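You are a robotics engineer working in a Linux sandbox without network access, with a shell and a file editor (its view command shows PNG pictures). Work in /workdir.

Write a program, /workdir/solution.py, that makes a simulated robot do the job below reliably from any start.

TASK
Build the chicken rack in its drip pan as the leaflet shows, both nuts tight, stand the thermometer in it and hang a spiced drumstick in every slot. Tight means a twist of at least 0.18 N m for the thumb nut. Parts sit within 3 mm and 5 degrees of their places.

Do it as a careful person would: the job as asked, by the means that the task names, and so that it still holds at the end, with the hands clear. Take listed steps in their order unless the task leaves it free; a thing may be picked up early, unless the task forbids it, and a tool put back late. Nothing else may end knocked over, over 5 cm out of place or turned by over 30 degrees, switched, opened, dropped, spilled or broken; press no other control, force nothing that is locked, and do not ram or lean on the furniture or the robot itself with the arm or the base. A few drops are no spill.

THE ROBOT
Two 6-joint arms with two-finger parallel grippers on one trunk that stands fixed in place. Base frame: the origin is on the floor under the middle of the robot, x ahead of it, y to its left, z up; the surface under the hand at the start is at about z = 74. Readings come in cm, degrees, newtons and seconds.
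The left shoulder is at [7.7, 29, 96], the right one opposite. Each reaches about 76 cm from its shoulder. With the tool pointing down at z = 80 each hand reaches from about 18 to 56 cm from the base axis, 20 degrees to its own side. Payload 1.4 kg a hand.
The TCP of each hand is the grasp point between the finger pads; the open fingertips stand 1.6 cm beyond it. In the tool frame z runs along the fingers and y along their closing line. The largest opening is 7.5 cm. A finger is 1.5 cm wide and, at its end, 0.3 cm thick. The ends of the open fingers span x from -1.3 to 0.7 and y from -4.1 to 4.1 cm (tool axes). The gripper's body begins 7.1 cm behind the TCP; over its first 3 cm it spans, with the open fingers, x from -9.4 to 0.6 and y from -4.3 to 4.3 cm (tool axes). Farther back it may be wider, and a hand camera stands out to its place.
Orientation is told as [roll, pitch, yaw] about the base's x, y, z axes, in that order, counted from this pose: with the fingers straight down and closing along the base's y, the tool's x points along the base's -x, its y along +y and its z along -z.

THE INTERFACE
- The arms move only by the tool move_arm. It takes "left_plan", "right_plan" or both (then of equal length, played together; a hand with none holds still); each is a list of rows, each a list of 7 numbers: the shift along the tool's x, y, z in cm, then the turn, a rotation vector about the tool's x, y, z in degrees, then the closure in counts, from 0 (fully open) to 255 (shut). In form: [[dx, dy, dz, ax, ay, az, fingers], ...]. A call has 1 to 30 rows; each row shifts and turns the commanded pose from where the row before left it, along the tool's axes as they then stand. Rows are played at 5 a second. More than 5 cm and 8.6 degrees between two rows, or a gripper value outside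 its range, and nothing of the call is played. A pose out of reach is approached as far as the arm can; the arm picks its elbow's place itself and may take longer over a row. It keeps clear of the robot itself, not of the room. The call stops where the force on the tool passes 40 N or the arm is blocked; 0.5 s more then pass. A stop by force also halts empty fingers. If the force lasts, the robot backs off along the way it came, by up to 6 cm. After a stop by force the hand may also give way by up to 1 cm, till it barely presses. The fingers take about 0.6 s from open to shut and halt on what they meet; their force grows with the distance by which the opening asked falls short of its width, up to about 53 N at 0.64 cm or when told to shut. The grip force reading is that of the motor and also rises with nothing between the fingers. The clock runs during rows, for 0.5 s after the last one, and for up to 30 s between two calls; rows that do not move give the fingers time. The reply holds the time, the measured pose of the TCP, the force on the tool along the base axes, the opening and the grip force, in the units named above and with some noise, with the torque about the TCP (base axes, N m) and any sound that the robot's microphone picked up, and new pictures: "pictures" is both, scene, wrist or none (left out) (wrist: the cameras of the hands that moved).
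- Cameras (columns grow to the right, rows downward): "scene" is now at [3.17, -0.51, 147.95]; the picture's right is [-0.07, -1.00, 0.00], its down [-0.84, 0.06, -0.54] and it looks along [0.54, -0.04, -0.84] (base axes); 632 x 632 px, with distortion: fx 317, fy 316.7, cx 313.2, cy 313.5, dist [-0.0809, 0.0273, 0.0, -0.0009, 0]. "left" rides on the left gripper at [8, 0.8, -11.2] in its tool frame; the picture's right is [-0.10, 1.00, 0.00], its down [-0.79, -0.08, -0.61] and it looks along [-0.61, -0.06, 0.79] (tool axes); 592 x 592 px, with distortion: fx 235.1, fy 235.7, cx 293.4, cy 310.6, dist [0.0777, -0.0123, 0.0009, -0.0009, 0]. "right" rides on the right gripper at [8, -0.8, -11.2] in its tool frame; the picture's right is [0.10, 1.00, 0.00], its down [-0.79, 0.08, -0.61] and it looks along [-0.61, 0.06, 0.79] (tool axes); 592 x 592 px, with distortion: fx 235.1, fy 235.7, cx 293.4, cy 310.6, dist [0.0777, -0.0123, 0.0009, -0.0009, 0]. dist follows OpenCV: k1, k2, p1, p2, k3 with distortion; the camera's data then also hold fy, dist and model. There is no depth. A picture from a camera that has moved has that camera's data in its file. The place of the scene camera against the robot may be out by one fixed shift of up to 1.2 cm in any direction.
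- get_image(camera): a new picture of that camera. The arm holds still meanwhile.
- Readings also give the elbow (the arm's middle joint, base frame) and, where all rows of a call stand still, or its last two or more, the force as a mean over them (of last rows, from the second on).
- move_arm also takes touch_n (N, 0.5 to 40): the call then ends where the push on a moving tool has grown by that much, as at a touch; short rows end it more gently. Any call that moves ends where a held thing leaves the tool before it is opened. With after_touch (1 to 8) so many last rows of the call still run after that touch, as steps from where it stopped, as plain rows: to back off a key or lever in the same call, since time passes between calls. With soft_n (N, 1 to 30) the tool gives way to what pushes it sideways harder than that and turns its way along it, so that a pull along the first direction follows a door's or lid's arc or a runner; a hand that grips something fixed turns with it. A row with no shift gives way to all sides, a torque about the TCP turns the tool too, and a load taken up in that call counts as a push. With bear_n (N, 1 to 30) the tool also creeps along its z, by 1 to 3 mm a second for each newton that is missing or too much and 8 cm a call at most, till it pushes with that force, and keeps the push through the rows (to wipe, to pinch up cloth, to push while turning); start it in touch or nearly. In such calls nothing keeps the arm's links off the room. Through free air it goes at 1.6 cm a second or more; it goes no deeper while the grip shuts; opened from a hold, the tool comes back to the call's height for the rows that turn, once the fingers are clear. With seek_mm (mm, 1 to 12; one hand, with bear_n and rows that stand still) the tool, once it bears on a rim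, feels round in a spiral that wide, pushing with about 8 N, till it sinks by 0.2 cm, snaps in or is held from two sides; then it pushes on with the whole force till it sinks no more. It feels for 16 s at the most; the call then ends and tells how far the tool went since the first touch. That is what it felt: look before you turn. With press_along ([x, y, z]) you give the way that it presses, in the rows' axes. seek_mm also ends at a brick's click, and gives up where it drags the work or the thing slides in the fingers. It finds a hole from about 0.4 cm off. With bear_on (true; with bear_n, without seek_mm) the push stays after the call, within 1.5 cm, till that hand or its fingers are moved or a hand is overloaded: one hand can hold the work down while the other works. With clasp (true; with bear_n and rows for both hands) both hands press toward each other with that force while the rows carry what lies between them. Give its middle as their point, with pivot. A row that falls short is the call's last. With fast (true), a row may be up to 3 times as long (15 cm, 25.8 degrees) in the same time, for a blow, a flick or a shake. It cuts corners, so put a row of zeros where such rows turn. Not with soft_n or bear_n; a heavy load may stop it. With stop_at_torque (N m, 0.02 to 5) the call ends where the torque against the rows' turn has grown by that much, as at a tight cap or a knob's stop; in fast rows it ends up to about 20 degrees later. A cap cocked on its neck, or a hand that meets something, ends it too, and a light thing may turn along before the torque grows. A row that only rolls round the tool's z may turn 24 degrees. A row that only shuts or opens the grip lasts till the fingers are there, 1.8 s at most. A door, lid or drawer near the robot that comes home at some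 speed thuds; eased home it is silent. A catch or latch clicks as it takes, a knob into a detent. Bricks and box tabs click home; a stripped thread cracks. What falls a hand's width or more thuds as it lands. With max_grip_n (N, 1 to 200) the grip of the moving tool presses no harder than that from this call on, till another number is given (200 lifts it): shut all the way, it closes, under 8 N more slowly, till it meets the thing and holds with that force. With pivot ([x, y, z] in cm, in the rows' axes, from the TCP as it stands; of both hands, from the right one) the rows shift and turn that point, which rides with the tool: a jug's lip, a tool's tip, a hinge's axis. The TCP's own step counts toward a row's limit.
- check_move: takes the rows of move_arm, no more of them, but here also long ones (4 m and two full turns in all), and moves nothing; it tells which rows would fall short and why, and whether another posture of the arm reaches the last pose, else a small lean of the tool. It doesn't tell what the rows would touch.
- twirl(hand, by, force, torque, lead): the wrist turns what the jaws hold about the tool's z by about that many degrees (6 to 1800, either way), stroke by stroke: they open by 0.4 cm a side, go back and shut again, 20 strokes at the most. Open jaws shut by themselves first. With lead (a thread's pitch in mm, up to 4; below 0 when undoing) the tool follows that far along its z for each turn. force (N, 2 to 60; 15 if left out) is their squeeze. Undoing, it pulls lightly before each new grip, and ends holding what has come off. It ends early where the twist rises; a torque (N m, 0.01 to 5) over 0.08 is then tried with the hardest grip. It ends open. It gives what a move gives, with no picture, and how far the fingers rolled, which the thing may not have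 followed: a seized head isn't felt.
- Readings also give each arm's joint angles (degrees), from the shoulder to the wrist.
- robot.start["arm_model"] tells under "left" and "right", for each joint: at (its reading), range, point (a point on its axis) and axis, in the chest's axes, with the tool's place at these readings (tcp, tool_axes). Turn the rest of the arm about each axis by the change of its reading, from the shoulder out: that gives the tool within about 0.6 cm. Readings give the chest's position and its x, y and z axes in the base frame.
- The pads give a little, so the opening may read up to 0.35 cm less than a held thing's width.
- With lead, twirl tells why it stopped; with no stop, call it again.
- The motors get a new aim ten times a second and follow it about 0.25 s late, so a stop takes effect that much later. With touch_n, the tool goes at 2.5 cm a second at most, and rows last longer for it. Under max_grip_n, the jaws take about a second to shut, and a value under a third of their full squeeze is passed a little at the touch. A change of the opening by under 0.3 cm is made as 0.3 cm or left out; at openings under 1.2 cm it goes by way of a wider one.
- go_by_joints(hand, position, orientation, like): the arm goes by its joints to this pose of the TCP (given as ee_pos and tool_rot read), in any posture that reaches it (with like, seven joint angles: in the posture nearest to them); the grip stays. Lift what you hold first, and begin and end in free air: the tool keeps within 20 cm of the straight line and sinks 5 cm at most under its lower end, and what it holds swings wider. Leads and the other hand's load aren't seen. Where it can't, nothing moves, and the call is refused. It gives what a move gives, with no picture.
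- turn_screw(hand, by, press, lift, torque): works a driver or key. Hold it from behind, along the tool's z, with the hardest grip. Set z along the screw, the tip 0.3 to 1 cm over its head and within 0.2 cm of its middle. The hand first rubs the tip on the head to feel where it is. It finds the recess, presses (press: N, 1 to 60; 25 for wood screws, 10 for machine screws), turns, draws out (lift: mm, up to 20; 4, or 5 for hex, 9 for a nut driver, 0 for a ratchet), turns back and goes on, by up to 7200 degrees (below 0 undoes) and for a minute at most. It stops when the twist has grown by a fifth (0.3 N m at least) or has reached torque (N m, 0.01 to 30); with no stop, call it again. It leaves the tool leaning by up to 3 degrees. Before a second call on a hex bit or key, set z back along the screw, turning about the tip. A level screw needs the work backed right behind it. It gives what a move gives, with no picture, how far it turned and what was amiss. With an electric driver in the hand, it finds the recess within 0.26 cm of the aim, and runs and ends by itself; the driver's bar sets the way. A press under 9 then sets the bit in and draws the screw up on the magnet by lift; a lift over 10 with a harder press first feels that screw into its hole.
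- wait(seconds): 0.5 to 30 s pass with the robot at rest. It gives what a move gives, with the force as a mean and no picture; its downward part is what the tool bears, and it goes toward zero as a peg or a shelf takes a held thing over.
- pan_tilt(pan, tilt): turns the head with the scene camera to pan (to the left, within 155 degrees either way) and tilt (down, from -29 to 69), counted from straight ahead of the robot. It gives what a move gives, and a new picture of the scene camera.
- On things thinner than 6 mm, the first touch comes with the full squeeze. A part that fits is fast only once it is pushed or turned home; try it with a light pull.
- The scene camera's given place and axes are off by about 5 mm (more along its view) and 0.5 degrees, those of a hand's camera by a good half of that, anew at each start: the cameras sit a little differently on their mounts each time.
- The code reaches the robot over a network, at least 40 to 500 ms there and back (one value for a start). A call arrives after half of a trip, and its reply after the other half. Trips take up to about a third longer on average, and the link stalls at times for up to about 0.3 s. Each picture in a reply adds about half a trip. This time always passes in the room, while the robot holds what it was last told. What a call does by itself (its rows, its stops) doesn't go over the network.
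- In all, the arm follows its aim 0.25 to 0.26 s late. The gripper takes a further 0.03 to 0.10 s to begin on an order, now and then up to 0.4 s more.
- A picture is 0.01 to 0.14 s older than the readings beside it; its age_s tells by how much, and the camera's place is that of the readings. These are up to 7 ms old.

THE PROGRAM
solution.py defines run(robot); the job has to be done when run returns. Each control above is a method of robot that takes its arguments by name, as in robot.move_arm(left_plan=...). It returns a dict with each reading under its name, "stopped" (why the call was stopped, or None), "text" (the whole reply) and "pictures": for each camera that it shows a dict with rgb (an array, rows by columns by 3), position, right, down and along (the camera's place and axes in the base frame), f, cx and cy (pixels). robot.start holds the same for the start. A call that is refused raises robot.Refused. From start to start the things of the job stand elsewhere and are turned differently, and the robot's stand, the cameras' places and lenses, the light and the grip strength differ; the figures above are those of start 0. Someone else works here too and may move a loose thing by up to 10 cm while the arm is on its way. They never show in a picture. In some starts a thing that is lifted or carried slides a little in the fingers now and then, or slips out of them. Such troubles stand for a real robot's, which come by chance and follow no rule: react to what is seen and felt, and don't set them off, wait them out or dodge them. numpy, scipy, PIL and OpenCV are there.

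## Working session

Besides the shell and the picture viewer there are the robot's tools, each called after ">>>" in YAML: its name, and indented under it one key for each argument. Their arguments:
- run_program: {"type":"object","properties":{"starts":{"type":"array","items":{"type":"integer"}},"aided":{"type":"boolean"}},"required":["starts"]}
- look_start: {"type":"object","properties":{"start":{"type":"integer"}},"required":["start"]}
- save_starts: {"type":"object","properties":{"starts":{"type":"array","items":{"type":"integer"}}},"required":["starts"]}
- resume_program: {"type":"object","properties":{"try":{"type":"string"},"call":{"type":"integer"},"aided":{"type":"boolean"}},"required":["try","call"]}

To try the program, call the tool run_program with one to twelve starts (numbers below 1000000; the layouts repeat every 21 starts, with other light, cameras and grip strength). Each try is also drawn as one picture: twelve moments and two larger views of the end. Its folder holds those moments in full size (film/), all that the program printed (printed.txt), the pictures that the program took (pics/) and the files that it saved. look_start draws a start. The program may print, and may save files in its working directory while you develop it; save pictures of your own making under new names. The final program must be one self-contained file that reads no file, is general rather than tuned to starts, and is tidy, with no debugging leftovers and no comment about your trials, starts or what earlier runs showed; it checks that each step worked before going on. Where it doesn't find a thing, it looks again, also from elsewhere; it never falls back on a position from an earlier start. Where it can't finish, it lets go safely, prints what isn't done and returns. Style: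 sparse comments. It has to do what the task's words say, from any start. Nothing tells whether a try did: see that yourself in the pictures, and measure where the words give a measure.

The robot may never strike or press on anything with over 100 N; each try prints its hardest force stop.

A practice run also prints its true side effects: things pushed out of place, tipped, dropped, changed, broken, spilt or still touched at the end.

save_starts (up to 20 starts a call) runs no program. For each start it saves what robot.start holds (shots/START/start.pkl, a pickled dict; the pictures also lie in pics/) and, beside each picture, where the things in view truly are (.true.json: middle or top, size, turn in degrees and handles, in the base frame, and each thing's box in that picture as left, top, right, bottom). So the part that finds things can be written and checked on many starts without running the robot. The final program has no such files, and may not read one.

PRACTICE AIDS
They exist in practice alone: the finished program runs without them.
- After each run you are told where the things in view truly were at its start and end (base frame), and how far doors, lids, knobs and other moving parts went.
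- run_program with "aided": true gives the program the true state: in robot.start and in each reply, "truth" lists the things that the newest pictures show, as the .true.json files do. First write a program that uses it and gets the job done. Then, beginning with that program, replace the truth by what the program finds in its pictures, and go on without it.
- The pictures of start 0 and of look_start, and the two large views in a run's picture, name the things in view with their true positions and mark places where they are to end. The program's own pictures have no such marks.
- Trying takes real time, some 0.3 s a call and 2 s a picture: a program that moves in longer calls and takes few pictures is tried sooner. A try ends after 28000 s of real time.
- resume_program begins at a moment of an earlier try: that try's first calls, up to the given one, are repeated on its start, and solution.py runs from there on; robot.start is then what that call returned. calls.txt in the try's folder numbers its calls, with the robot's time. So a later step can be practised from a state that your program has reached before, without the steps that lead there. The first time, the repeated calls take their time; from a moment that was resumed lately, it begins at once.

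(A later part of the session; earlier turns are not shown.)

```bash
cd /workdir; cat src/f_world.py
```

```text
# ---------------------------------------------------------------- what is known of the room

PLAY_SD = np.array([0.06, 0.06, 0.07, 0.12, 0.12, 0.1])
SLACK = np.array([0.15, 0.08, 0.06, 0.07, 0.1, 0.08])
ARM_ERRORS = {
    'offset': (0, [1.0, 1.0, 1.0, 1.8, 1.8, 1.8]),
    'play': (0, PLAY_SD),
    'slack': (SLACK, 0.7 * SLACK),
    'sag': ([0, 0.04, 0.05, 0.5, 0.5, 0], [0, 0.04, 0.05, 0.3, 0.3, 0]),
    'base': (0, [0.5, 0.5, 0.4, 0.6, 0.6, 0.1]),
    'mount': (0, [0.2, 0.2, 0.35, 0.25, 0.25, 0.25]),
}
HEAD_SD = np.array([0.6, 0.6, 0.9, 0.5, 0.5, 0.5])
SURE = 0.75
PAD = (0, 0, 0.8)
ROUND = ('nut', 'thermometer', 'drumstick')
MASS = {'pan': 0, 'upright': 0.15, 'brace': 0.1, 'rail': 0.4, 'drumstick': 0.08, 'thermometer': 0.03, 'nut': 0.01}
BALANCE = {'upright': 4.5, 'drumstick': -1.9, 'thermometer': 3.3}


def twist(x):
    return pose(x[:3], turn(x[3:]))


def twist_of(T):
    return np.r_[T[:3, 3], turn_of(T)]


def adjoint(T):
    A = np.zeros((6, 6))
    A[:3, :3] = A[3:, 3:] = T[:3, :3]
    A[:3, 3:] = np.radians(np.cross(T[:3, 3], T[:3, :3].T).T)
    return A


def lying(shift, spin):
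    return np.array([shift, shift, 0.02, 0.05, 0.05, spin])


class Thing:
    def __init__(self, kind, slot):
        self.kind, self.shape, self.slot = kind, SHAPES[kind], slot
        self.local = np.eye(4)
        self.parent = None
        self.known = self.lost = self.done = False


class Match:
    """The edge points of one thing in one picture."""

    def __init__(self, thing, shape, points, relative, J):
        self.thing, self.shape, self.points, self.relative, self.J = thing, shape, points, relative, J
        self.share = self.firm = 0.0

    def linearise(self, view, x):
        M = self.relative @ twist(x)
        P = apply(M, self.points[:, :3])
        self.uv, D = view.slope(P)
        D = D @ M[:3, :3]
        piece = np.einsum('nij,nj->ni', D, self.points[:, 3:6])
        normal = unit(piece[:, ::-1] * [1, -1])
        outward = np.einsum('nij,nj->ni', D, self.points[:, 6:9])
        self.normal = normal * np.where((normal * outward).sum(1) < 0, -1, 1)[:, None]
        self.length = np.minimum(np.linalg.norm(piece, axis=1) / 4, 1)
        self.flow = np.concatenate([D, np.radians(np.cross(self.points[:, None, :3], D))], 2)
        self.A = np.einsum('ni,nij->nj', self.normal, self.flow)
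        self.noise = np.hypot(0.6, self.shape.rough * view.f[0] / P[:, 2])

    def spread(self, cov):
        return np.sqrt(np.maximum(np.einsum('ni,ij,nj->n', self.A, cov, self.A), 0))

    def measure(self, view, reach):
        """Normal equations for the pose; a common outward bias of the edges is left free."""
        reach = np.maximum(reach, 2.5 * self.noise)
        offset, clear = view.find_edges(self.uv, self.normal, self.points[:, 9], reach)
        scale = np.maximum(self.noise, reach / 3)
        weight = self.length * clear / (1 + (offset / scale / 1.5) ** 2) ** 2 / (1.3 * scale) ** 2
        self.good = (abs(offset) < 1.8 * self.noise) & (clear > 0.2)
        ways = self.length[:, None] * (self.normal @ circle(16)[:8, :2].T) ** 2
        self.share = self.length @ self.good / self.length.sum()
        self.firm = min(self.share, 0.1 + ((self.good @ ways + 0.7) / (ways.sum(0) + 0.7)).min())
        A = np.c_[self.A, 0.7 * self.noise]
        H, g = A.T @ (weight[:, None] * A), A.T @ (weight * offset)
        k = H[:6, 6] / (H[6, 6] + 1)
        return H[:6, :6] - np.outer(k, H[6, :6]), g[:6] - k * g[6]


class World:
    """One Kalman filter over the errors of the arms and cameras and the poses of all things."""

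    def __init__(self, start):
        self.size = 0
        self.rng = np.random.default_rng(0)
        self.slots = {(h, part): self.reserve() for h in HANDS for part in ARM_ERRORS}
        self.slots['head'] = self.reserve()
        counts = {'upright': 2, 'nut': 2, 'board': 2, 'drumstick': 2 * len(SLOTS)}
        self.things = [Thing(kind, self.reserve()) for kind in SHAPES for _ in range(counts.get(kind, 1))]
        self.x = np.zeros(self.size)
        sd = np.zeros(self.size)
        sd[self.slots['head']] = HEAD_SD
        self.q, self.told, self.width, self.mount = {}, {}, {}, {}
        self.side = {h: np.zeros(6) for h in HANDS}
        for h in HANDS:
            for part, prior in ARM_ERRORS.items():
                self.x[self.slots[h, part]], sd[self.slots[h, part]] = prior
        self.P = np.diag(sd ** 2)
        self.read(start)
        self.head = camera_pose(start['pictures']['scene'])
        for h in HANDS:
            self.mount[h] = inv(self.told[h]) @ camera_pose(start['pictures'][h])

    def reserve(self):
        self.size += 6
        return slice(self.size - 6, self.size)

    def all(self, kind):
        return [t for t in self.things if t.kind == kind]

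    def one(self, kind):
        return self.all(kind)[0]

    def held(self, hand):
        return next((t for t in self.things if t.known and t.parent == hand), None)

    def read(self, reply):
        for h in HANDS:
            roll, pitch, yaw = reply[h + '_tool_rot']
            T = pose(reply[h + '_ee_pos'], Rz(yaw) @ Ry(pitch) @ Rx(roll) @ DOWN)
            self.note(h, T, np.delete(np.array(reply[h + '_joint angles'], float), 2), 0.3)
            self.width[h] = float(reply[h + '_width'])

    def note(self, hand, T, q, weight):
        """Takes in the tool's pose as read, with joint angles that count by the given weight."""
        F, trust = forward(hand, q), np.array([4, 4, 4, 1, 1, 1])
        J = jacobian(hand, q, F[:3, 3]) * trust[:, None]
        q = q + np.linalg.solve(J.T @ J + weight * np.eye(6), J.T @ (gap(F, T) * trust))
        if hand in self.q:
            moved = np.maximum(abs(q - self.q[hand]) - 0.06, 0)
            self.shake(hand, moved / 3 + moved.max() / 15)
            self.side[hand] = np.clip(self.side[hand] + (q - self.q[hand]) / (SLACK + 0.05), -1, 1)
        self.q[hand], self.told[hand] = q, T

    def shake(self, hand, amount):
        keep, i = np.exp(-amount * np.ones(6)), self.slots[hand, 'play']
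        self.x[i] *= keep
        self.P[i] *= keep[:, None]
        self.P[:, i] *= keep
        self.P[i, i] += np.diag((1 - keep ** 2) * PLAY_SD ** 2)

    def torque(self, hand, q):
        load = self.held(hand)
        return weight_torque(hand, q) + (MASS[load.kind] * self.burden(hand, q) if load else 0)

    def burden(self, hand, q):
        """The joints' torques for each kilogram of what the hand holds."""
        load = self.held(hand)
        return force_torque(hand, q, -9.81 * Z, apply(load.local, BALANCE.get(load.kind, 0) * Z)) if load else np.zeros(6)

    def error(self, hand, part):
        return self.x[self.slots[hand, part]]

    def joint_error(self, hand, q, side=None):
        return (self.error(hand, 'offset') + self.error(hand, 'play') + self.error(hand, 'sag') * self.torque(hand, q)
                - self.error(hand, 'slack') * (self.side[hand] if side is None else side))

    def base(self, hand):
        return pose(shoulder(hand)) @ twist(self.error(hand, 'base')) @ pose(-shoulder(hand))

    def joints(self, hand):
        return self.q[hand] + self.joint_error(hand, self.q[hand])

    def frame(self, what):
        """The pose of a thing, a hand or the room, and how it hangs on the state."""
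        if isinstance(what, Thing):
            return self.attached(self.frame(what.parent), what.local, what.slot)
        J = np.zeros((6, self.size))
        if what is None:
            return np.eye(4), J
        q = self.joints(what)
        T = forward(what, q)
        own = np.kron(np.eye(2), T[:3, :3].T) @ jacobian(what, q, T[:3, 3])
        J[:, self.slots[what, 'offset']] = J[:, self.slots[what, 'play']] = own
        J[:, self.slots[what, 'sag']] = own * self.torque(what, q)
        J[:, self.slots[what, 'slack']] = -own * self.side[what]
        J[:, self.slots[what, 'base']] = adjoint(inv(T) @ pose(shoulder(what)))
        return self.base(what) @ T, J

    @staticmethod
    def attached(frame, local, slot):
        J = adjoint(inv(local)) @ frame[1]
        J[:, slot] += np.eye(6)
        return frame[0] @ local, J

    def camera(self, name):
        if name == 'scene':
            i = self.slots['head']
            return self.attached(self.frame(None), self.head @ twist(self.x[i]), i)
        i = self.slots[name, 'mount']
        return self.attached(self.frame(name), self.mount[name] @ twist(self.x[i]), i)

    def pose(self, what):
        if isinstance(what, Thing):
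            return self.pose(what.parent) @ what.local
        return np.eye(4) if what is None else self.base(what) @ forward(what, self.joints(what))

    def relative(self, thing, to):
        (T, J), (B, K) = self.frame(thing), self.frame(to)
        return inv(B) @ T, J - adjoint(inv(T) @ B) @ K

    def doubt(self, thing, to, point=(0, 0, 0)):
        """Standard deviations, in base axes, of where a point of the thing is against another frame."""
        J = self.pose(thing)[:3, :3] @ (adjoint(inv(pose(point))) @ self.relative(thing, to)[1])[:3]
        return np.sqrt(np.diag(J @ self.P @ J.T))

    def put(self, thing, T, sd, parent=None):
        thing.local, thing.parent, thing.known = inv(self.pose(parent)) @ T, parent, True
        self.P[thing.slot] = 0
        self.P[:, thing.slot] = 0
        self.loosen(thing, sd)

    def loosen(self, thing, sd, axes=np.eye(3), about=None):
        """Adds doubt along and about the given axes, which stand at the thing's origin or at a given point."""
        T = self.pose(thing)
        A = adjoint(inv(T) @ pose(T[:3, 3] if about is None else about, axes)) * np.asarray(sd, float)
        self.P[thing.slot, thing.slot] += A @ A.T

    def hand_over(self, thing, parent):
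        local, J = self.relative(thing, parent)
        self.P[thing.slot] = J @ self.P
        self.P[:, thing.slot] = self.P @ J.T
        thing.local, thing.parent = local, parent

    def respin(self, thing, spin):
        """Turns the frame of a thing that looks the same after that turn."""
        A = adjoint(inv(spin))
        self.P[thing.slot] = A @ self.P[thing.slot]
        self.P[:, thing.slot] = self.P[:, thing.slot] @ A.T
        thing.local = thing.local @ spin

    def assume(self, thing, miss, sd):
        """Takes it as measured that miss(the thing's pose in its parent) is zero."""
        r = np.asarray(miss(thing.local), float)
        J = np.zeros((len(r), self.size))
        J[:, thing.slot] = np.array([miss(thing.local @ twist(1e-3 * e)) - r for e in np.eye(6)]).T * 1e3
        K = self.P @ J.T @ np.linalg.inv(J @ self.P @ J.T + np.diag(np.square(sd)))
        self.correct(-K @ r, K @ J @ self.P)

    def correct(self, change, gained):
        self.P -= (gained + gained.T) / 2
        self.x += change
        for t in self.things:
            t.local = t.local @ twist(change[t.slot])

    def state(self):
        return self.x.copy(), self.P.copy(), [t.local for t in self.things]

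    def restore(self, state):
        self.x[:], self.P[:] = state[:2]
        for t, local in zip(self.things, state[2]):
            t.local = local

    def unsettle(self, thing, size, jump=0.0):
        """Allows for a slide of about that size in the fingers or on the ground, from a random start."""
        T, sd = pose(self.pose(thing)[:3, 3]), lying(1, min(40 / thing.shape.extent, 12)) * [1, 1, 0, 0, 0, 1]
        if thing.parent in HANDS:
            T, sd = self.pose(thing.parent) @ pose(PAD), np.array([1, 0.15, 1, 2, 12, 2])
            sd[3:] *= 2.5 if thing.kind in ROUND else 1
        elif thing.parent:
            sd = np.array([1, 1, 1, 4, 4, 4])
        own = inv(self.pose(thing)) @ T
        thing.local = thing.local @ twist(twist_of(own @ twist(self.rng.normal(size=6) * sd * jump) @ inv(own)))
        self.loosen(thing, sd * size, T[:3, :3], T[:3, 3])

    def match(self, views, skip=(), search=True):
        """Fits the things to the pictures; gives the share of edges found for each one that is in sight."""
        sums = collections.defaultdict(lambda: np.zeros(2))
        for view in views:
            for m in self.see(view, skip, search):
                sums[m.thing] += math.sqrt(m.length.sum()) * np.array([m.firm, 1])
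        return {thing: found / size for thing, (found, size) in sums.items() if size > 2.5}

    def follow(self, views, things, tries=(0.1, 0.1, 0.2, 0.2, 0.3, 0.3, 0.5, 0.5, 0.8, 0.8)):
        """Like match, but the given things may have slid, and are sought nearby if they fit badly."""
        for thing in things:
            self.unsettle(thing, 0.02)
        before, seen = self.state(), self.match(views)
        doubtful = [t for t in things if seen.get(t, 1) < SURE]
        if doubtful:
            self.restore(before)
            self.match(views, doubtful)
        for thing in doubtful:
            before, others = self.state(), [t for t in self.things if t is not thing]
            best = self.match(views, others).get(thing, 0) + 0.06, self.state()
            for k, size in enumerate(tries):
                if best[0] < SURE + 0.04:
                    self.restore(before)
                    self.unsettle(thing, size, size * (k % 2))
                    self.match(views[::-1 if k % 2 else 1], others)
                    state = self.state()
                    best = max(best, (self.match(views, others, False).get(thing, 0) - 0.05 * size, state), key=lambda b: b[0])
            self.restore(best[1])
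            seen[thing] = best[0]
        return seen

    def then(self, view):
        """The same room, with the arms as they stood for that picture."""
        past = copy.copy(self)
        past.q, past.side, past.width, past.head = view.readings
        return past

    def view(self, camera, picture):
        view = View(camera, picture)
        if camera == 'scene':
            self.head = view.told
        else:
            self.note(camera, view.told @ inv(self.mount[camera]), self.q[camera], 0.1)
        view.readings = dict(self.q), dict(self.side), dict(self.width), self.head
        return view

    def hidden(self, camera, eye, P, but=None):
        out = STAND.hides(eye, P, 1.0 * (camera == 'scene'))
        for t in self.things:
            if t.known and t is not but:
                B = inv(self.pose(t))
                out |= t.shape.hides(apply(B, eye), apply(B, P))
        for h in HANDS:
            T, (_, points, axes) = self.pose(h), chain(h, self.joints(h))
            grow = 0.1 if h == camera else 0.4
            out |= gripper_shape(round(self.width[h], 1)).hides(apply(inv(T), eye), apply(inv(T), P), grow)
            if h != camera:
                balls, D = arm_balls(h, points, axes) - eye, P - eye
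                t = np.clip(balls @ D.T / (D * D).sum(1), 0, 1)
                out |= (np.linalg.norm(t[..., None] * D - balls[:, None], axis=2) < ARM_RADII[:, None]).any(0)
        return out

    def matches(self, view, skip):
        C, K = self.camera(view.camera)
        found = []
        for t in self.things:
            if t.known and t not in skip and (t.kind != 'table' or view.camera == 'scene'):
                T, J = self.frame(t)
                M = inv(C) @ T
                E = t.shape.outline(inv(M)[:3, 3])
                E = E[view.inside(apply(M, E[:, :3]))]
                ends = view.project(apply(M, E[:, :3] + E[:, 3:6])) - view.project(apply(M, E[:, :3]))
                share = np.clip(np.linalg.norm(ends, axis=1) / 2.5, 1e-3, 1)
                E[:, 3:6] /= share[:, None]
                E = E[np.diff(np.floor(np.cumsum(share)), prepend=0) > 0]
                found.append(Match(t, t.shape, E, M, J - adjoint(inv(M)) @ K))
        if not found:
            return []
        hidden = self.hidden(view.camera, C[:3, 3], np.vstack([apply(C @ m.relative, m.points[:, :3]) for m in found]))
        for m, mask in zip(found, np.split(hidden, np.cumsum([len(m.points) for m in found]))):
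            m.points = m.points[~mask]
        return [m for m in found if len(m.points) >= 8]

    def see_fingers(self, view):
        """Learns from the open fingers in the picture how a hand's camera sits on its mount."""
        hand, i = view.camera, self.slots[view.camera, 'mount']
        mount, shape = self.mount[hand] @ twist(self.x[i]), gripper_shape(OPEN)
        J = np.zeros((6, self.size))
        J[:, i] = -adjoint(mount)
        match = Match(None, shape, np.c_[shape.edges[:, :9], shape.edges[:, 12]], inv(mount), J)
        self.fit(view, [match], 0.6)
        return match.firm

    def see(self, view, skip=(), search=True):
        matches = self.matches(view, skip)
        if matches:
            self.fit(view, matches, 0.4, search)
        return matches

    def fit(self, view, matches, enough, search=True):
        J = np.vstack([m.J for m in matches])
        jitter = []
        for m in matches:
            P = m.points[:, :3]
            shift = 0.3 * m.shape.rough + 0.15 * norm(apply(m.relative, P.mean(0))) / view.f[0]
            A = adjoint(pose(P.mean(0))) * np.repeat([shift, math.degrees(shift / (norm(P.std(0)) + 0.5))], 3)
            jitter.append(A @ A.T)
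        S = J @ self.P @ J.T + block_diag(*jitter)
        blocks = [slice(6 * k, 6 * k + 6) for k in range(len(matches))]
        x, eye = np.zeros(len(S)), np.eye(len(S))

        def solve(x, reach, use):
            H, g = np.zeros_like(S), np.zeros(len(S))
            for m, i in zip(matches, blocks):
                m.linearise(view, x[i])
                own, pull = m.measure(view, np.full(len(m.points), reach))
                if use(m):
                    H[i, i], g[i] = own, pull + own @ x[i]
            cov = np.linalg.solve(eye + S @ H, S)
            return cov @ g, cov, H

        # First the errors that shift the whole picture, then those of single things.
        x = self.search(view, matches, blocks, x, S) if search else x
        own = {m: self.P[m.thing.slot, m.thing.slot] if m.thing else S for m in matches}
        steady = [m for m in matches if not search or np.mean(m.spread(own[m])) < 3] or matches
        for reach in (6, 4, 3):
            x, cov, _ = solve(x, reach, lambda m: m in steady and (reach > 3 or m.share > 0.25))
        for m, i in zip(matches, blocks):
            if m not in steady:
                x = self.search(view, [m], [i], x, cov)
        for reach in (4, 3, 2.2):
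            x, _, _ = solve(x, reach, lambda m: True)
        for reach in (2, 1.8):
            x, _, H = solve(x, reach, lambda m: m.firm > enough)
        if sum(m.length.sum() * (m.share - enough) for m in matches) > 0:
            G = self.P @ J.T
            self.correct(G @ np.linalg.solve(S, x), G @ np.linalg.solve(eye + H @ S, H) @ G.T)
        else:
            for m in matches:
                m.firm = min(m.firm, enough)

    def search(self, view, matches, blocks, start, cov):
        """A random search, narrowing round by round, for the likely errors that lay the edges on the picture's."""
        values, vectors = np.linalg.eigh((cov + cov.T) / 2)
        root = vectors * np.sqrt(np.maximum(values, 0))
        for m, i in zip(matches, blocks):
            m.linearise(view, start[i])
        flow = np.vstack([m.flow @ root[i] for m, i in zip(matches, blocks)])
        pick = self.rng.permutation(len(flow))[:350]
        uv, normal, length, look = (np.concatenate(v)[pick] for v in zip(
            *[(m.uv, m.normal, m.length, m.points[:, 9]) for m in matches]))
        _, sizes, ways = np.linalg.svd(np.einsum('ni,nij->nj', normal, flow[pick]), full_matrices=False)
        sizes = sizes[:8] / math.sqrt(len(pick))
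        sizes = sizes[sizes > 0.6]
        if not len(sizes):
            return start
        ways = ways[:len(sizes)]
        flow = (flow[pick] @ ways.T).reshape(-1, len(sizes))
        weights = (field_weights(normal, look) * (length / length.sum())[:, None]).astype(np.float32).ravel()
        best = np.zeros((1, len(sizes)))
        for blur, step in ((5, 99), (5, 6), (2.5, 4), (2.5, 2), (1.2, 1.5), (1.2, 0.7)):
            blur = min(blur, 5 if sizes[0] > 5 else 2.5 if sizes[0] > 2 else 1.2)
            steps = self.rng.normal(size=(400, len(sizes))) * np.minimum(1.2, step / sizes / math.sqrt(len(sizes)))
            tries = np.r_[best, best[self.rng.integers(len(best), size=400)] + steps]
            seen = view.at(view.edge_field(blur), uv + (tries @ flow.T).reshape(len(tries), -1, 2))
            score = seen.reshape(len(tries), -1) @ weights - 0.004 * (tries ** 2).sum(1)
            best = tries[np.argsort(-score)[:12]]
        return start + root @ ways.T @ best[0]
```

```bash
cd /workdir; cat x/dev.py x/full.py mk.sh; cat src/c_parts.py
```

```text
# ---- development aids
import pickle, time, traceback
np.set_printoptions(precision=2, suppress=True, linewidth=190)
KIND={'drip pan':'pan','rack upright':'upright','cross brace':'brace','slotted rail':'rail','oven thermometer':'thermometer','spiced drumstick':'drumstick','thumb nut':'nut'}
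MID={'pan':1,'upright':8.2,'brace':0,'rail':1,'thermometer':0,'drumstick':0,'nut':.9}
def true_pose(t):
    k=KIND[t['name']]
    R=Rz(t['yaw'])@Rx(t['tilt']) if k in('drumstick','thermometer') else Rz(t['yaw']+90)
    return k,pose(np.array(t['centre'])-R[:,2]*MID[k],R)
class Recorder:
    def __init__(s, robot):
        s.robot=robot; s.Refused=robot.Refused; s.start=robot.start; s.log=[('start',{},s.pack(robot.start))]
    def pack(s,r):
        r=dict(r)
        if r.get('pictures'): r['pictures']={c:{**p,'rgb':BASE[0]+len(getattr(s,'log')) if 'log' in vars(s) else None} for c,p in r['pictures'].items()}
        return r
    def __getattr__(s,name):
        def f(**kw):
            r=getattr(s.robot,name)(**kw); s.log.append((name,kw,s.pack(r))); s.last=r; return r
        return f
    def save(s): pickle.dump(s.log,open('log.pkl','wb'))
def room18(w,truth):
    for t in truth:
        k,T=true_pose(t); w.put(next(a for a in w.all(k) if not a.known),T,lying(.04,.3))
    w.put(w.one('leaflet'),pose((59.96,-11.95,74),Rz(3.03)),lying(.3,.5)); w.put(w.one('block'),pose((50,-41,74)),lying(.1,.5))
    w.put(w.all('board')[0],pose((40.5,-25.65,74),Rz(1)),lying(.3,.5)); w.put(w.all('board')[1],pose((38.4,18.4,74),Rz(-2.7)),lying(.3,.5)); w.put(w.one('table'),pose((53,-3,74)),lying(.5,.2))
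LOG=open('dbg.txt','w'); REC=[]
def say(*a):
    print('%4d'%(len(REC[0].log)-1+BASE[0] if REC else 0),*a,file=LOG,flush=True)
def off(w,t,truth):
    T=w.pose(t); c=[U for k,U in map(true_pose,[a for a in truth or [] if a['name'] in KIND]) if k==t.kind and norm(U[:3,3]-T[:3,3])<5]
    if not c: return None
    m=[0,0,MID[t.kind]]; return min((apply(T,m)-apply(U,m) for U in c),key=norm)
def report(w,truth):
    for t in w.things:
        if t.kind!='drumstick' or not t.known: say('  ',t.kind,t.known and (w.pose(t)[:3,3],round(heading(w.pose(t)[:,0])),off(w,t,truth)))
def instrument(j,r):
    REC.append(r); w=j.world; look=j.look
    def look2(cameras,*things,**k):
        pre=snapshot(j); A=[w.pose(h) for h in cameras if h!='scene']; L=[t.local for t in things]; t0=time.time(); s=look(cameras,*things,**k); t0=time.time()-t0
        say('see',''.join(c[0] for c in cameras),'inn',*['%.2f'%norm(gap(a,w.pose(h))[:3]) for a,h in zip(A,[c for c in cameras if c!='scene'])],' '.join('%s%d'%(t.kind[:2],min(9,v*10)) for t,v in s.items() if t.kind not in('drumstick','board','leaflet') and t not in things),'d'+''.join('%d'%min(9,v*10) for t,v in s.items() if t.kind=='drumstick' and t not in things),
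            *['| %s %.2f moved %.2f/%.1f'%(t.kind[:2],s.get(t,-1),norm(gap(l,t.local)[:3]),norm(gap(l,t.local)[3:])) for t,l in zip(things,L)],*[off(w,t,r.last.get('truth'))-off(w,j.pan,r.last.get('truth')) for t in things if t is not j.pan and off(w,t,r.last.get('truth')) is not None and off(w,j.pan,r.last.get('truth')) is not None])
        for i,view in zip(range(-len(cameras),0),list(j.views)[-len(cameras):]):
            r.log[i][2]['world']=([(t.known,t.parent if not isinstance(t.parent,Thing) else w.things.index(t.parent),t.local) for t in w.things],w.x.copy(),view.readings,w.mount)
        if any(s.get(t,1)<.7 or norm(gap(l,t.local)[:3])>.3 for t,l in zip(things,L)): r.log[-1][2]['pre']=pre
        return s
    j.look=look2
    plan=j.plan
    def plan2(things,way):
        t0=time.time(); hop=plan(things,way); thing=hop.thing; T=w.pose(thing)@hop.take.spin@hop.grip.pose; U=hop.way[-1]@hop.give.spin@hop.grip.pose
        say('PLAN' if hop.way is way else 'DETOUR',thing.kind,'%.0fs'%(time.time()-t0),hop.arm.hand,'w',hop.grip.width,'%.1f'%hop.take.opening,'at',T[:3,3].round(),'q',hop.arm.solve(T).round(),'to',U[:3,3].round(),'q',hop.arm.solve(U).round(),'cost %.1f %.1f %.1f'%(hop.take.cost,hop.give.cost,hop.cost)); return hop
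    j.plan=plan2
    for a in j.arms.values():
        def wrap_(a=a,jaws=a.jaws,call=a.call):
            def jaws2(*x,**k): jaws(*x,**k); x[0]==0 and LOUD[0]<50 and say('jaws',x,a.width,a.reply[a.hand+'_grasp_force'])
            def call2(*x,**k):
                s=call(*x,**k); extra=[l for l in a.reply['text'].split('\n') if not l.startswith(('left_','right_','time','chest','head','left joints','right joints'))]
                if extra or s: say('TEXT',s,extra)
                return s
            def settle2(goal,point=(0,0,0),*x,settle=a.settle,**k):
                n=len(r.log); f=a.follow; L=[gap(goal,a.tool,point)]
                def f2(*y,**z): f(*y,**z); L.append(gap(goal,a.tool,point))
                a.follow=f2
                try: return settle(goal,point,*x,**k)
                finally:
                    del a.follow; len(L)>LOUD[0] and say("settle",*[l[:3] for l in L])
            a.jaws=jaws2; a.call=call2; a.settle=settle2
        wrap_()
    global find
    f0=find
    def find2(w,views,thing,*a,**k):
        t0=time.time(); f=f0(w,views,thing,*a,**k); g=[]
        for s,T in f:
            if all(norm(T[:3,3]-U[:3,3])>4 for _,U in g): g.append((s,T))
        say('find',thing.kind,'%.0fs'%(time.time()-t0),' '.join('%.2f(%.0f,%.0f)'%(s,T[0,3],T[1,3]) for s,T in g[:len(w.all(thing.kind))+2][-4:])); return f
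    find=find2
def stare(j,arm,point,way,near,far=None,spread=12):
    w=j.world; n=6000; rng=w.rng; d=unit(unit(way)+rng.normal(size=(n,3))*math.radians(spread)); x=unit(np.cross(rng.normal(size=(n,3)),d))
    C=np.tile(np.eye(4),(n,1,1)); C[:,:3,:3]=np.stack([x,np.cross(d,x),d],-1)@Rx(rng.uniform(-40,-5,n)); r=rng.uniform(near,far or near+3,n); C[:,:3,3]=point-d*r[:,None]
    Q=arm.solve(C@inv(w.mount[arm.hand])); ok=spare(Q).min(1)>2; Q,d,r=Q[ok],d[ok],r[ok]; ok=arm.clearance(Q,load=arm.load)>1.2; Q,d,r=Q[ok],d[ok],r[ok]
    arm.travel(Q[np.argmin(strain(Q)+20*(1-d@unit(way))+4*r/near)])
def snapshot(j):
    w=j.world; n=len(REC[0].log)-1+BASE[0]; idx=lambda p:w.things.index(p) if isinstance(p,Thing) else p
    return pickle.dumps(dict(n=n,things=[{**{k:v for k,v in vars(t).items() if k!='shape'},'parent':idx(t.parent)} for t in w.things],
           w={k:v for k,v in vars(w).items() if k not in('things','see')},arms={h:{k:({x:y for x,y in v.items() if x!='pictures'} if k=='reply' else v) for k,v in vars(a).items() if k not in('robot','world') and not callable(v)} for h,a in j.arms.items()},
           job={k:v for k,v in vars(j).items() if isinstance(v,(int,float,np.ndarray,str))},hop=j.hop and (j.hop.cost,idx(j.hop.thing),j.hop.arm.hand,tuple(j.hop.grip),tuple(j.hop.take),tuple(j.hop.give),j.hop.way)))
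def checkpoint(j,name):
    n=len(REC[0].log)-1+BASE[0]; open('ck%d.pkl'%n,'wb').write(snapshot(j))
BASE=[0]; LOUD=[2]
def restore(j,path):
    if '@' in path: path,i=path.split('@'); d=pickle.loads(pickle.load(open(path+'/log.pkl','rb'))[int(i)][2]['ck'])
    else: d=pickle.load(open(path,'rb'))
    w=j.world; vars(w).update(d['w']); BASE[0]=d['n']; vars(j).update(d['job'])
    for t,v in zip(w.things,d['things']):
        vars(t).update(v)
        if isinstance(t.parent,int): t.parent=w.things[t.parent]
    for h,a in j.arms.items(): vars(a).update(d['arms'][h])
    h=d.get('hop'); j.hop=h and Hop(h[0],w.things[h[1]],j.arms[h[2]],Grip(*h[3]),Reach(*h[4]),Reach(*h[5]),h[6])
def begin(robot,resume=None):
    r=Recorder(robot)
    if resume:
        s=pickle.load(open('/workdir/shots/0/start.pkl','rb')); r.start={**s,**{k:v for k,v in robot.start.items() if k!='pictures'}}
    j=Job(r)
    if resume: restore(j,'/workdir/runs/'+resume)
    instrument(j,r); return r,j

def run(robot):
    r, j = begin(robot); t0=time.time()
    try: j.work()
    except Exception: say(traceback.format_exc()); print(traceback.format_exc()[-100:])
    say('END',list(j.open_steps()),'sim',j.arms['right'].reply['time'],'wall',time.time()-t0); print('open:',len(j.open_steps()))
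    r.save()
#!/bin/bash
# mk.sh [extra files]: builds solution.py from src/[a-z]_*.py plus optional experiment files
cd /workdir; cat src/[a-z]_*.py "$@" > solution.py; python -c "import ast;ast.parse(open('/workdir/solution.py').read())"

# ---------------------------------------------------------------- the parts

SPAN = 13.4
FLOOR = 0.4
SEAT = 1.1
FOOT = 1.2
CHEEK = 2.2
SHOULDER = 14.8
STUD_TOP = 16.4
PLATE = 0.3
SLOTS = [4.6 * k for k in range(-2, 3)]
SLOT_END = 2.5
BOARD = 0.8
TABLE_HALF = (35, 52)
KNOB = 4.95
SHANK = 2.9
DRUM_PROFILE = np.array([
    (0, 0), (.73, .12), (1.2, .45), (1.63, 1), (1.87, 1.8), (1.92, 2.8), (1.88, 4), (1.67, 5), (1.32, 6), (.99, 7),
    (.69, 8), (.62, 8.8), (.62, 9.6), (.68, 10.15), (1.02, 10.3), (1.13, 10.6), (1.05, 11), (.7, 11.35), (0, 11.5),
]) - [0, 5.75]


def mirrored(half):
    return half + [(-x, -y) for x, y in half]


def pan_shape():
    s = Shape()
    s.face(mirrored(arc(14.85, 6.85, 1.15, 0, 90) + arc(-14.85, 6.85, 1.15, 90, 180)), 2.0, 1, METAL)
    s.block(-15.8, 15.8, -7.8, 7.8, 0, FLOOR - 0.05)
    for a in (1, -1):
        s.block(a * 15.6, a * 15.9, -7.3, 7.3, 0, 2.03)
        s.block(-15.3, 15.3, a * 7.6, a * 7.9, 0, 2.03)
        for b in (1, -1):
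            s.box(a * SPAN - 1.8, a * SPAN + 1.8, b * 5.08, b * 5.44, FLOOR, SEAT, DARK)
            for c in (1, -1):
                s.box(a * SPAN + c * 1.48, a * SPAN + c * 1.82, b * 1.48, b * 5.42, FLOOR, SEAT, DARK)
        s.beads((-14.9, a * 6.9, 1), (14.9, a * 6.9, 1), 16, 1)
        s.beads((a * 14.9, -5, 1), (a * 14.9, 5, 1), 6, 1)
    inside = s.distance(s.edges[:, :3] + 0.1 * s.edges[:, 6:9] - 0.1 * s.edges[:, 11:12] * Z) < 0
    by_wall = (s.edges[:, 12] == DARK) & (abs(s.edges[:, 0]) > SPAN + 1.75)
    s.edges = s.edges[~inside & ~by_wall]
    return s


def upright_shape():
    s = Shape(0.3)
    s.plate(-1.4, 1.4, -5, 5, 0, FOOT)
    s.plate(-1.1, 1.1, -2, 2, SHOULDER - 0.4, SHOULDER)
    s.corners(rectangle(-0.5, 0.5, -1.1, 1.1), CHEEK, SHOULDER - 0.4, METAL)
    s.block(-0.5, 0.5, -1.1, 1.1, FOOT, SHOULDER - 0.4)
    s.cylinder(0.25, SHOULDER, STUD_TOP, ANY)
    s.beads((0, 0, 15.2), (0, 0, 16.1), 2, 0.3)
    for a in (1, -1):
        for b in (1, -1):
            s.plate(a * 0.5, a * 1.4, b * 0.7, b * 1.1, FOOT, CHEEK, ANY)
        s.beads((a * 0.85, -4.5, 0.6), (a * 0.85, 4.5, 0.6), 9, 0.6)
        s.beads((0, a * 0.6, 2), (0, a * 0.6, 14), 10, 0.6)
        s.beads((a * 0.8, -1.7, 14.6), (a * 0.8, 1.7, 14.6), 3, 0.3)
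    return s


def brace_shape():
    s = Shape(0.3, 0.03)
    s.plate(-12.85, 12.85, -0.6, 0.6, -0.6, 0.6)
    s.beads((-12.25, 0, 0), (12.25, 0, 0), 25, 0.6)
    return s


def rail_shape():
    s = Shape(0.3)
    half = arc(14.2, 4.2, 0.8, 0, 90)
    for x in SLOTS[::-1]:
        half += [(x + 1.2, 5), (x + 0.79, 4.3)] + arc(x + 0.3, SLOT_END + 0.5, 0.49, 0, -90)
        half += arc(x - 0.3, SLOT_END + 0.5, 0.49, -90, -180) + [(x - 0.79, 4.3), (x - 1.2, 5)]
    half += arc(-14.2, 4.2, 0.8, 90, 180)
    ends = [-15] + [x + d for x in SLOTS for d in (-0.85, 0.85)] + [15]
    for x0, x1 in zip(ends[::2], ends[1::2]):
        tooth = rectangle(x0, x1, -4.2, 4.2) + rectangle(x0 + 0.7, x1 - 0.7, -5, 5)
        s.solid([(x, y, z) for x, y in tooth for z in (0, PLATE)])
    s.block(-11, 11, -SLOT_END, SLOT_END, 0, PLATE)
    s.cylinder(1.0, PLATE, 2.0, ANY)
    for z, up in ((PLATE, 1), (0, -1)):
        s.face(mirrored(half), z, up, METAL)
        for a in (1, -1):
            s.ring(a * SPAN, 0.35, z, -1, up, METAL)
    for a in (1, -1):
        s.plate(a * 2, a * 10, -0.4, 0.4, PLATE, 1.7, ANY)
    for y in (-4.8, -2.4, 0, 2.4, 4.8):
        s.beads((-14.8, y, 0.2), (14.8, y, 0.2), 16, 0.2)
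    return s


def nut_shape():
    s = Shape(0.25)
    s.cylinder(1.46, 0.72, 1.8, DARK, RIM)
    s.cylinder(0.85, 0, 0.72, ANY)
    s.ring(0, 0.32, 1.8, 1, 1, DARK)
    s.beads((0, 0, 0.6), (0, 0, 0.6), 1, 0.6)
    s.balls = np.vstack([s.balls, np.c_[0.9 * circle(8) + 1.2 * Z, np.full(8, 0.55)]])
    return s


def thermometer_shape():
    s = Shape(0.3)
    s.cylinder(1.8, 2.95, 4.15, METAL, RIM)
    s.lathe([(0.17, z) for z in np.linspace(-3.7, 2.9, 18)], METAL)
    s.round_solid([(0.15, -4.15), (0.15, 2.95)], 6)
    s.beads((0, 0, -4), (0, 0, 2), 8, 0.17)
    s.balls = np.vstack([s.balls, np.c_[1.2 * circle(8) + 3.55 * Z, np.full(8, 0.6)]])
    return s


def drumstick_shape():
    s = Shape(rough=0.1)
    n = len(DRUM_PROFILE)
    s.lathe(np.c_[tuple(np.interp(np.arange(0, n - 0.9, 0.5), range(n), v) for v in DRUM_PROFILE.T)], ORANGE)
    for part in ([1, 3, 4, 6, 7, 10], [10, 13], [14, 15, 16, 17]):
        s.round_solid(DRUM_PROFILE[part] * [0.9 if len(part) == 2 else 0.97, 1], 8)
    for z, r in ((-3.9, 1.9), (-1.9, 1.9), (0, 1.4), (1.4, 1.0), (2.6, 0.65), (3.7, 0.62)):
        s.beads((0, 0, z), (0, 0, z), 1, r)
    s.balls = np.vstack([s.balls, np.c_[0.65 * circle(6) + 5.0 * Z, np.full(6, 0.5)]])
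    return s


def board_shape():
    s = Shape(0.7, 0.04)
    s.plate(-16.75, 16.75, -7, 7, 0, BOARD, BRIGHT)
    return s


def block_shape():
    s = Shape(0.5, 0.03)
    s.face(rectangle(-2.5, 2.5, -2.5, 2.5), 0, -1, ANY, RIM)
    s.corners(rectangle(-2.5, 2.5, -2.5, 2.5), 0, 5.5, ANY)
    s.plate(-2.5, 2.5, -2.5, 2.5, 0, 5.5, BRIGHT)
    return s


def leaflet_shape():
    s = Shape(1.0, 0.06)
    up, front = Ry(-60) @ X, Ry(-60) @ Z
    a, b = np.array([0, 21, 0.45]), np.array([0, -21, 0.45])
    s.edge(a, b, -up, front, BRIGHT, FACE)
    s.edge(a, a + 30 * up, Y, front, BRIGHT, FACE)
    s.edge(b, b + 30 * up, -Y, front, BRIGHT, FACE)
    s.solid([p + d for p in (a, b) for d in (0 * X, 30 * up, 16 * X)])
    return s


def table_shape():
    """The table top, with the counter that overhangs its far side."""
    s = Shape(1.5, 0.3)
    s.face(rectangle(-35, 35, -52, 52), 0, 1, ANY)
    s.edges = s.edges[(abs(s.edges[:, 0]) < 32) | (abs(s.edges[:, 1]) < 49)]
    s.block(-35, 35, -52, 52, -3, 0)
    s.block(9, 60, -80, 80, 38, 45)
    return s


def stand_shape():
    s = Shape()
    s.block(-15, 15.3, -40.3, 40.3, 70, 91)
    s.block(-4, 3, -4, 4, 90, 135)
    return s


SHAPES = {'pan': pan_shape(), 'upright': upright_shape(), 'brace': brace_shape(), 'rail': rail_shape(),
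          'nut': nut_shape(), 'thermometer': thermometer_shape(), 'drumstick': drumstick_shape(),
          'board': board_shape(), 'block': block_shape(), 'leaflet': leaflet_shape(), 'table': table_shape()}
STAND = stand_shape()
```

```bash
cd /workdir; awk '$1>=256 && $1<=395' runs/027_start13/dbg.txt | cut -c1-200
```

```text
 256 see lr inn 0.13 0.05 up7 nu9 th9 bl9 d99999681 | pa 0.91 moved 0.00/0.0 | ra 0.80 moved 0.19/0.7 [-0.   -0.04  0.07]
 256   left [0.01 0.07 0.1 ] [0.02 0.07 0.1 ] [0.01 0.01 0.04] [0.01 0.01 0.04]
 256 STEP the near nut 467.7 481.3
 256 PLAN nut 2s right w 2.85 4.5 at [ 54. -35.  76.] q [-8. 58. 70. 47. 95. 36.] to [36. -3. 92.] q [41. 30. 81. 64. 94. 41.] cost 0.8 0.9 2.1
 261 see r inn 0.24 nu9 bl8 d999 | nu 0.96 moved 0.01/0.0
 263 see r inn 0.06 nu8 bl9 d999 | nu 0.93 moved 0.01/0.0
 265 see r inn 0.06 nu8 bl7 d999 | nu 0.97 moved 0.01/0.0
 267 jaws (0, 30) 2.69 28.3
 269 see r inn 0.08 nu9 bl5 d999 | nu 0.93 moved 0.03/0.3
 275 see rl inn 0.04 0.08 up9 ra9 th7 bl8 up7 br9 nu3 d9999999993 | pa 0.91 moved 0.03/0.1 | nu 0.87 moved 0.04/0.1
 278 see rl inn 0.05 0.06 up9 ra8 th7 bl8 up8 br9 nu3 d9999999993 | pa 0.91 moved 0.01/0.0 | nu 0.90 moved 0.02/0.2
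 278   over [ 0.06 -0.09 -0.06 -0.25  0.1  -0.13]
 280 settle [ 0.06 -0.09 -0.06] [ 0.04 -0.05 -0.09] [ 0.01 -0.   -0.09]
 281   dip [ 0.08  0.04 -0.51 -0.63  0.95 -0.09] [-1.3 -1.9  0.9]
 281   dip [ 0.08  0.04 -0.51 -0.63  0.95 -0.09] [-1.3 -1.9  0.9]
 283 see rl inn 0.03 0.07 up9 ra8 th5 bl8 up8 br9 nu3 d9999999993 | pa 0.90 moved 0.02/0.0 | nu 1.00 moved 0.02/0.2
 283   seen [ 0.06  0.1  -0.52 -0.61  0.81 -0.08]
 289 see rl inn 0.08 0.06 up9 ra8 th8 bl8 up7 br9 nu3 d9999999993 | pa 0.89 moved 0.02/0.0 | nu 0.84 moved 0.10/0.3
 289   left [-0.    0.    0.03] [0.02 0.01 0.03]
 289 TURN right 516 288 0.00011459665254114654
 292 see r inn 0.04 up9 up8 br7 ra8 d99999993 | pa 0.99 moved 0.01/0.0 | nu 1.00 moved 0.01/0.1
 295 see r inn 0.30 up8 ra9 nu9 d998992 | pa 0.67 moved 0.02/0.0
 297 jaws (0, 30) 2.79 29.7
 298   stroke 227 sum 227 0 h 0.63 [-0.23  0.21  0.01  0.07 -0.38] [2.2 1.9 1.3] [-0.13, 0.14, 0.06] 2.79
 302 jaws (0, 30) 2.79 29.1
 303   stroke 228 sum 455 0 h 0.57 [-0.11  0.07 -0.09 -0.35 -0.23] [ 1.7 -0.5 -0.1] [0.12, 0.09, 0.06] 2.79
 307 jaws (0, 30) 2.72 29.7
 308   stroke 228 sum 684 0 h 0.52 [-0.16  0.19 -0.07 -0.37 -0.32] [1.9 0.8 0.7] [0.2, 0.15, 0.04] 2.69
 311 jaws (0, 30) 2.79 29.6
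 312   stroke 227 sum 911 0 h 0.47 [-0.12  0.2  -0.07 -0.25 -0.22] [1.5 0.6 1. ] [0.1, 0.11, 0.02] 2.79
 315 see r inn 0.28 up9 ra9 nu8 d998993 | pa 0.79 moved 0.02/0.0
 317 jaws (0, 30) 2.75 30.1
 318   stroke 228 sum 1139 0 h 0.38 [-0.2   0.13 -0.04  0.   -0.36] [1.2 1.  1.5] [-0.16, 0.18, 0.09] 2.75
 322 jaws (0, 30) 2.72 28.5
 323   stroke 229 sum 1368 0 h 0.33 [-0.17  0.13 -0.03 -0.23 -0.32] [1.8 1.7 0.8] [0.03, 0.08, 0.03] 2.72
 326 jaws (0, 30) 2.79 29.2
 327   stroke 227 sum 1595 0 h 0.28 [-0.24  0.15 -0.15 -0.17 -0.26] [1.4 0.2 1.4] [0.12, 0.14, 0.07] 2.79
 331 jaws (0, 30) 2.75 29.4
 332   stroke 228 sum 1823 0 h 0.23 [-0.22  0.08 -0.12 -0.37 -0.28] [1.9 1.4 1.8] [-0.03, 0.1, 0.05] 2.75
 335 see r inn 0.27 up9 ra9 nu8 d998992 | pa 0.79 moved 0.01/0.0
 337 settle [-0.24  0.04 -0.03] [-0.19  0.01 -0.04] [-0.06  0.04  0.03]
 338 jaws (0, 30) 2.75 28.5
 339   stroke 230 sum 2053 0 h 0.12 [-0.18  0.26  0.04 -0.08 -0.42] [-0.2  0.2  0.9] [0.08, 0.08, 0.02] 2.75
 343 jaws (0, 30) 2.79 28.4
 344 TEXT stopped in row 13 (right hand): the torque grew by the amount asked; the commanded pose is now the measured one ['stopped in row 13 (right hand): the torque grew by the amount asked; the com
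 344   stroke 128 sum 2181 1 h 0.07 [-0.19 -0.03 -0.05  0.44 -0.12] [-3.2 -2.5 -0.3] [0.02, -0.15, -0.32] 2.75
 347 see r inn 0.12 up9 up9 br8 ra9 nu8 d996 | pa 0.84 moved 0.05/0.0
 352 settle [ 0.33 -0.02  0.11] [ 0.6  -0.07  0.04] [ 0.45 -0.02  0.05] [0.63 0.11 0.05] [0.65 0.27 0.05] [ 0.36  0.03 -0.09]
 353 jaws (0, 45) 2.72 49.8
 355   stroke 68 sum 2249 0 h 0.05 [ 0.44  0.05 -0.13 -0.41 -0.5 ] [2.4 1.5 0.8] [0.02, 0.27, 1.04] 2.69
 358 TEXT out of reach ['right hand out of reach, approached as far as the arm can: row 1 (row 1: joint 6 at its end (1 is at the shoulder); short by 0.5 cm and 6.0 degrees)']
 358 TROUBLE out of reach ['fit_nut2180', 'tighten2222', 'settle1470', 'nudge1478', 'follow1432', 'play1394']
 359 STEP the near nut 720.9 523.8
 359 TURN right 516 288 0.00011459665254114654
 364 see r inn 0.09 up5 up2 br2 ra1 d99999993 | pa 0.88 moved 2.39/10.3 | nu 1.03 moved 0.01/0.0
 367 see r inn 0.20 up9 ra9 nu9 d999991 | pa 0.87 moved 0.27/0.7
 370 settle [0.3  0.1  0.88] [-0.08  0.2   0.56] [0.08 0.1  0.39] [0.12 0.16 0.06]
 371 jaws (0, 30) 2.79 29.4
 372 TEXT stopped in row 6 (right hand): the torque grew by the amount asked; the commanded pose is now the measured one ['stopped in row 6 (right hand): the torque grew by the amount asked; the comma
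 372   stroke 19 sum 19 1 h -0.05 [ 0.1   0.03 -0.1  -0.32  0.45] [0.7 2.  3. ] [0.03, -0.05, -0.16] 2.75
 375 see r inn 0.17 up9 up8 br7 ra8 nu8 d9 | pa 0.91 moved 0.13/0.1
 378 settle [ 0.38  0.91 -0.32] [ 0.06 -0.04 -0.46] [0.19 0.03 0.31] [ 0.12 -0.08  0.17]
 379 jaws (0, 45) 2.69 50.1
 380   stroke 48 sum 67 0 h 0.00 [ 0.19  0.01  0.02  0.33 -0.79] [1.9 1.6 2.4] [0.04, 0.05, 1.04] 2.69
 386 settle [ 0.08 -0.25 -0.17] [-0.    0.24 -0.  ] [ 0.03  0.31 -0.02] [ 0.07  0.2  -0.05] [ 0.03  0.14 -0.17]
 387 jaws (0, 30) 2.75 28.8
 388   stroke 229 sum 296 0 h 0.00 [-0.69  1.03 -0.05  1.3  -0.23] [1.4 3.6 0.2] [0.02, 0.07, 0.73] 2.72
 391 jaws (0, 30) 2.79 28.6
 392 TEXT stopped in row 11 (right hand): the held thing left the tool; the commanded pose is now the measured one ['stopped in row 11 (right hand): the held thing left the tool; the commanded pose is
 392 TROUBLE stopped in row 11 (right hand): the held thing left the tool; the commanded pose is now the measured one ['fit_nut2180', 'tighten2229', 'swing2203', 'follow1432', 'play1394']
 394 STEP the near nut 797.0 523.8
 394 TURN right 516 288 0.00011459665254114654
```

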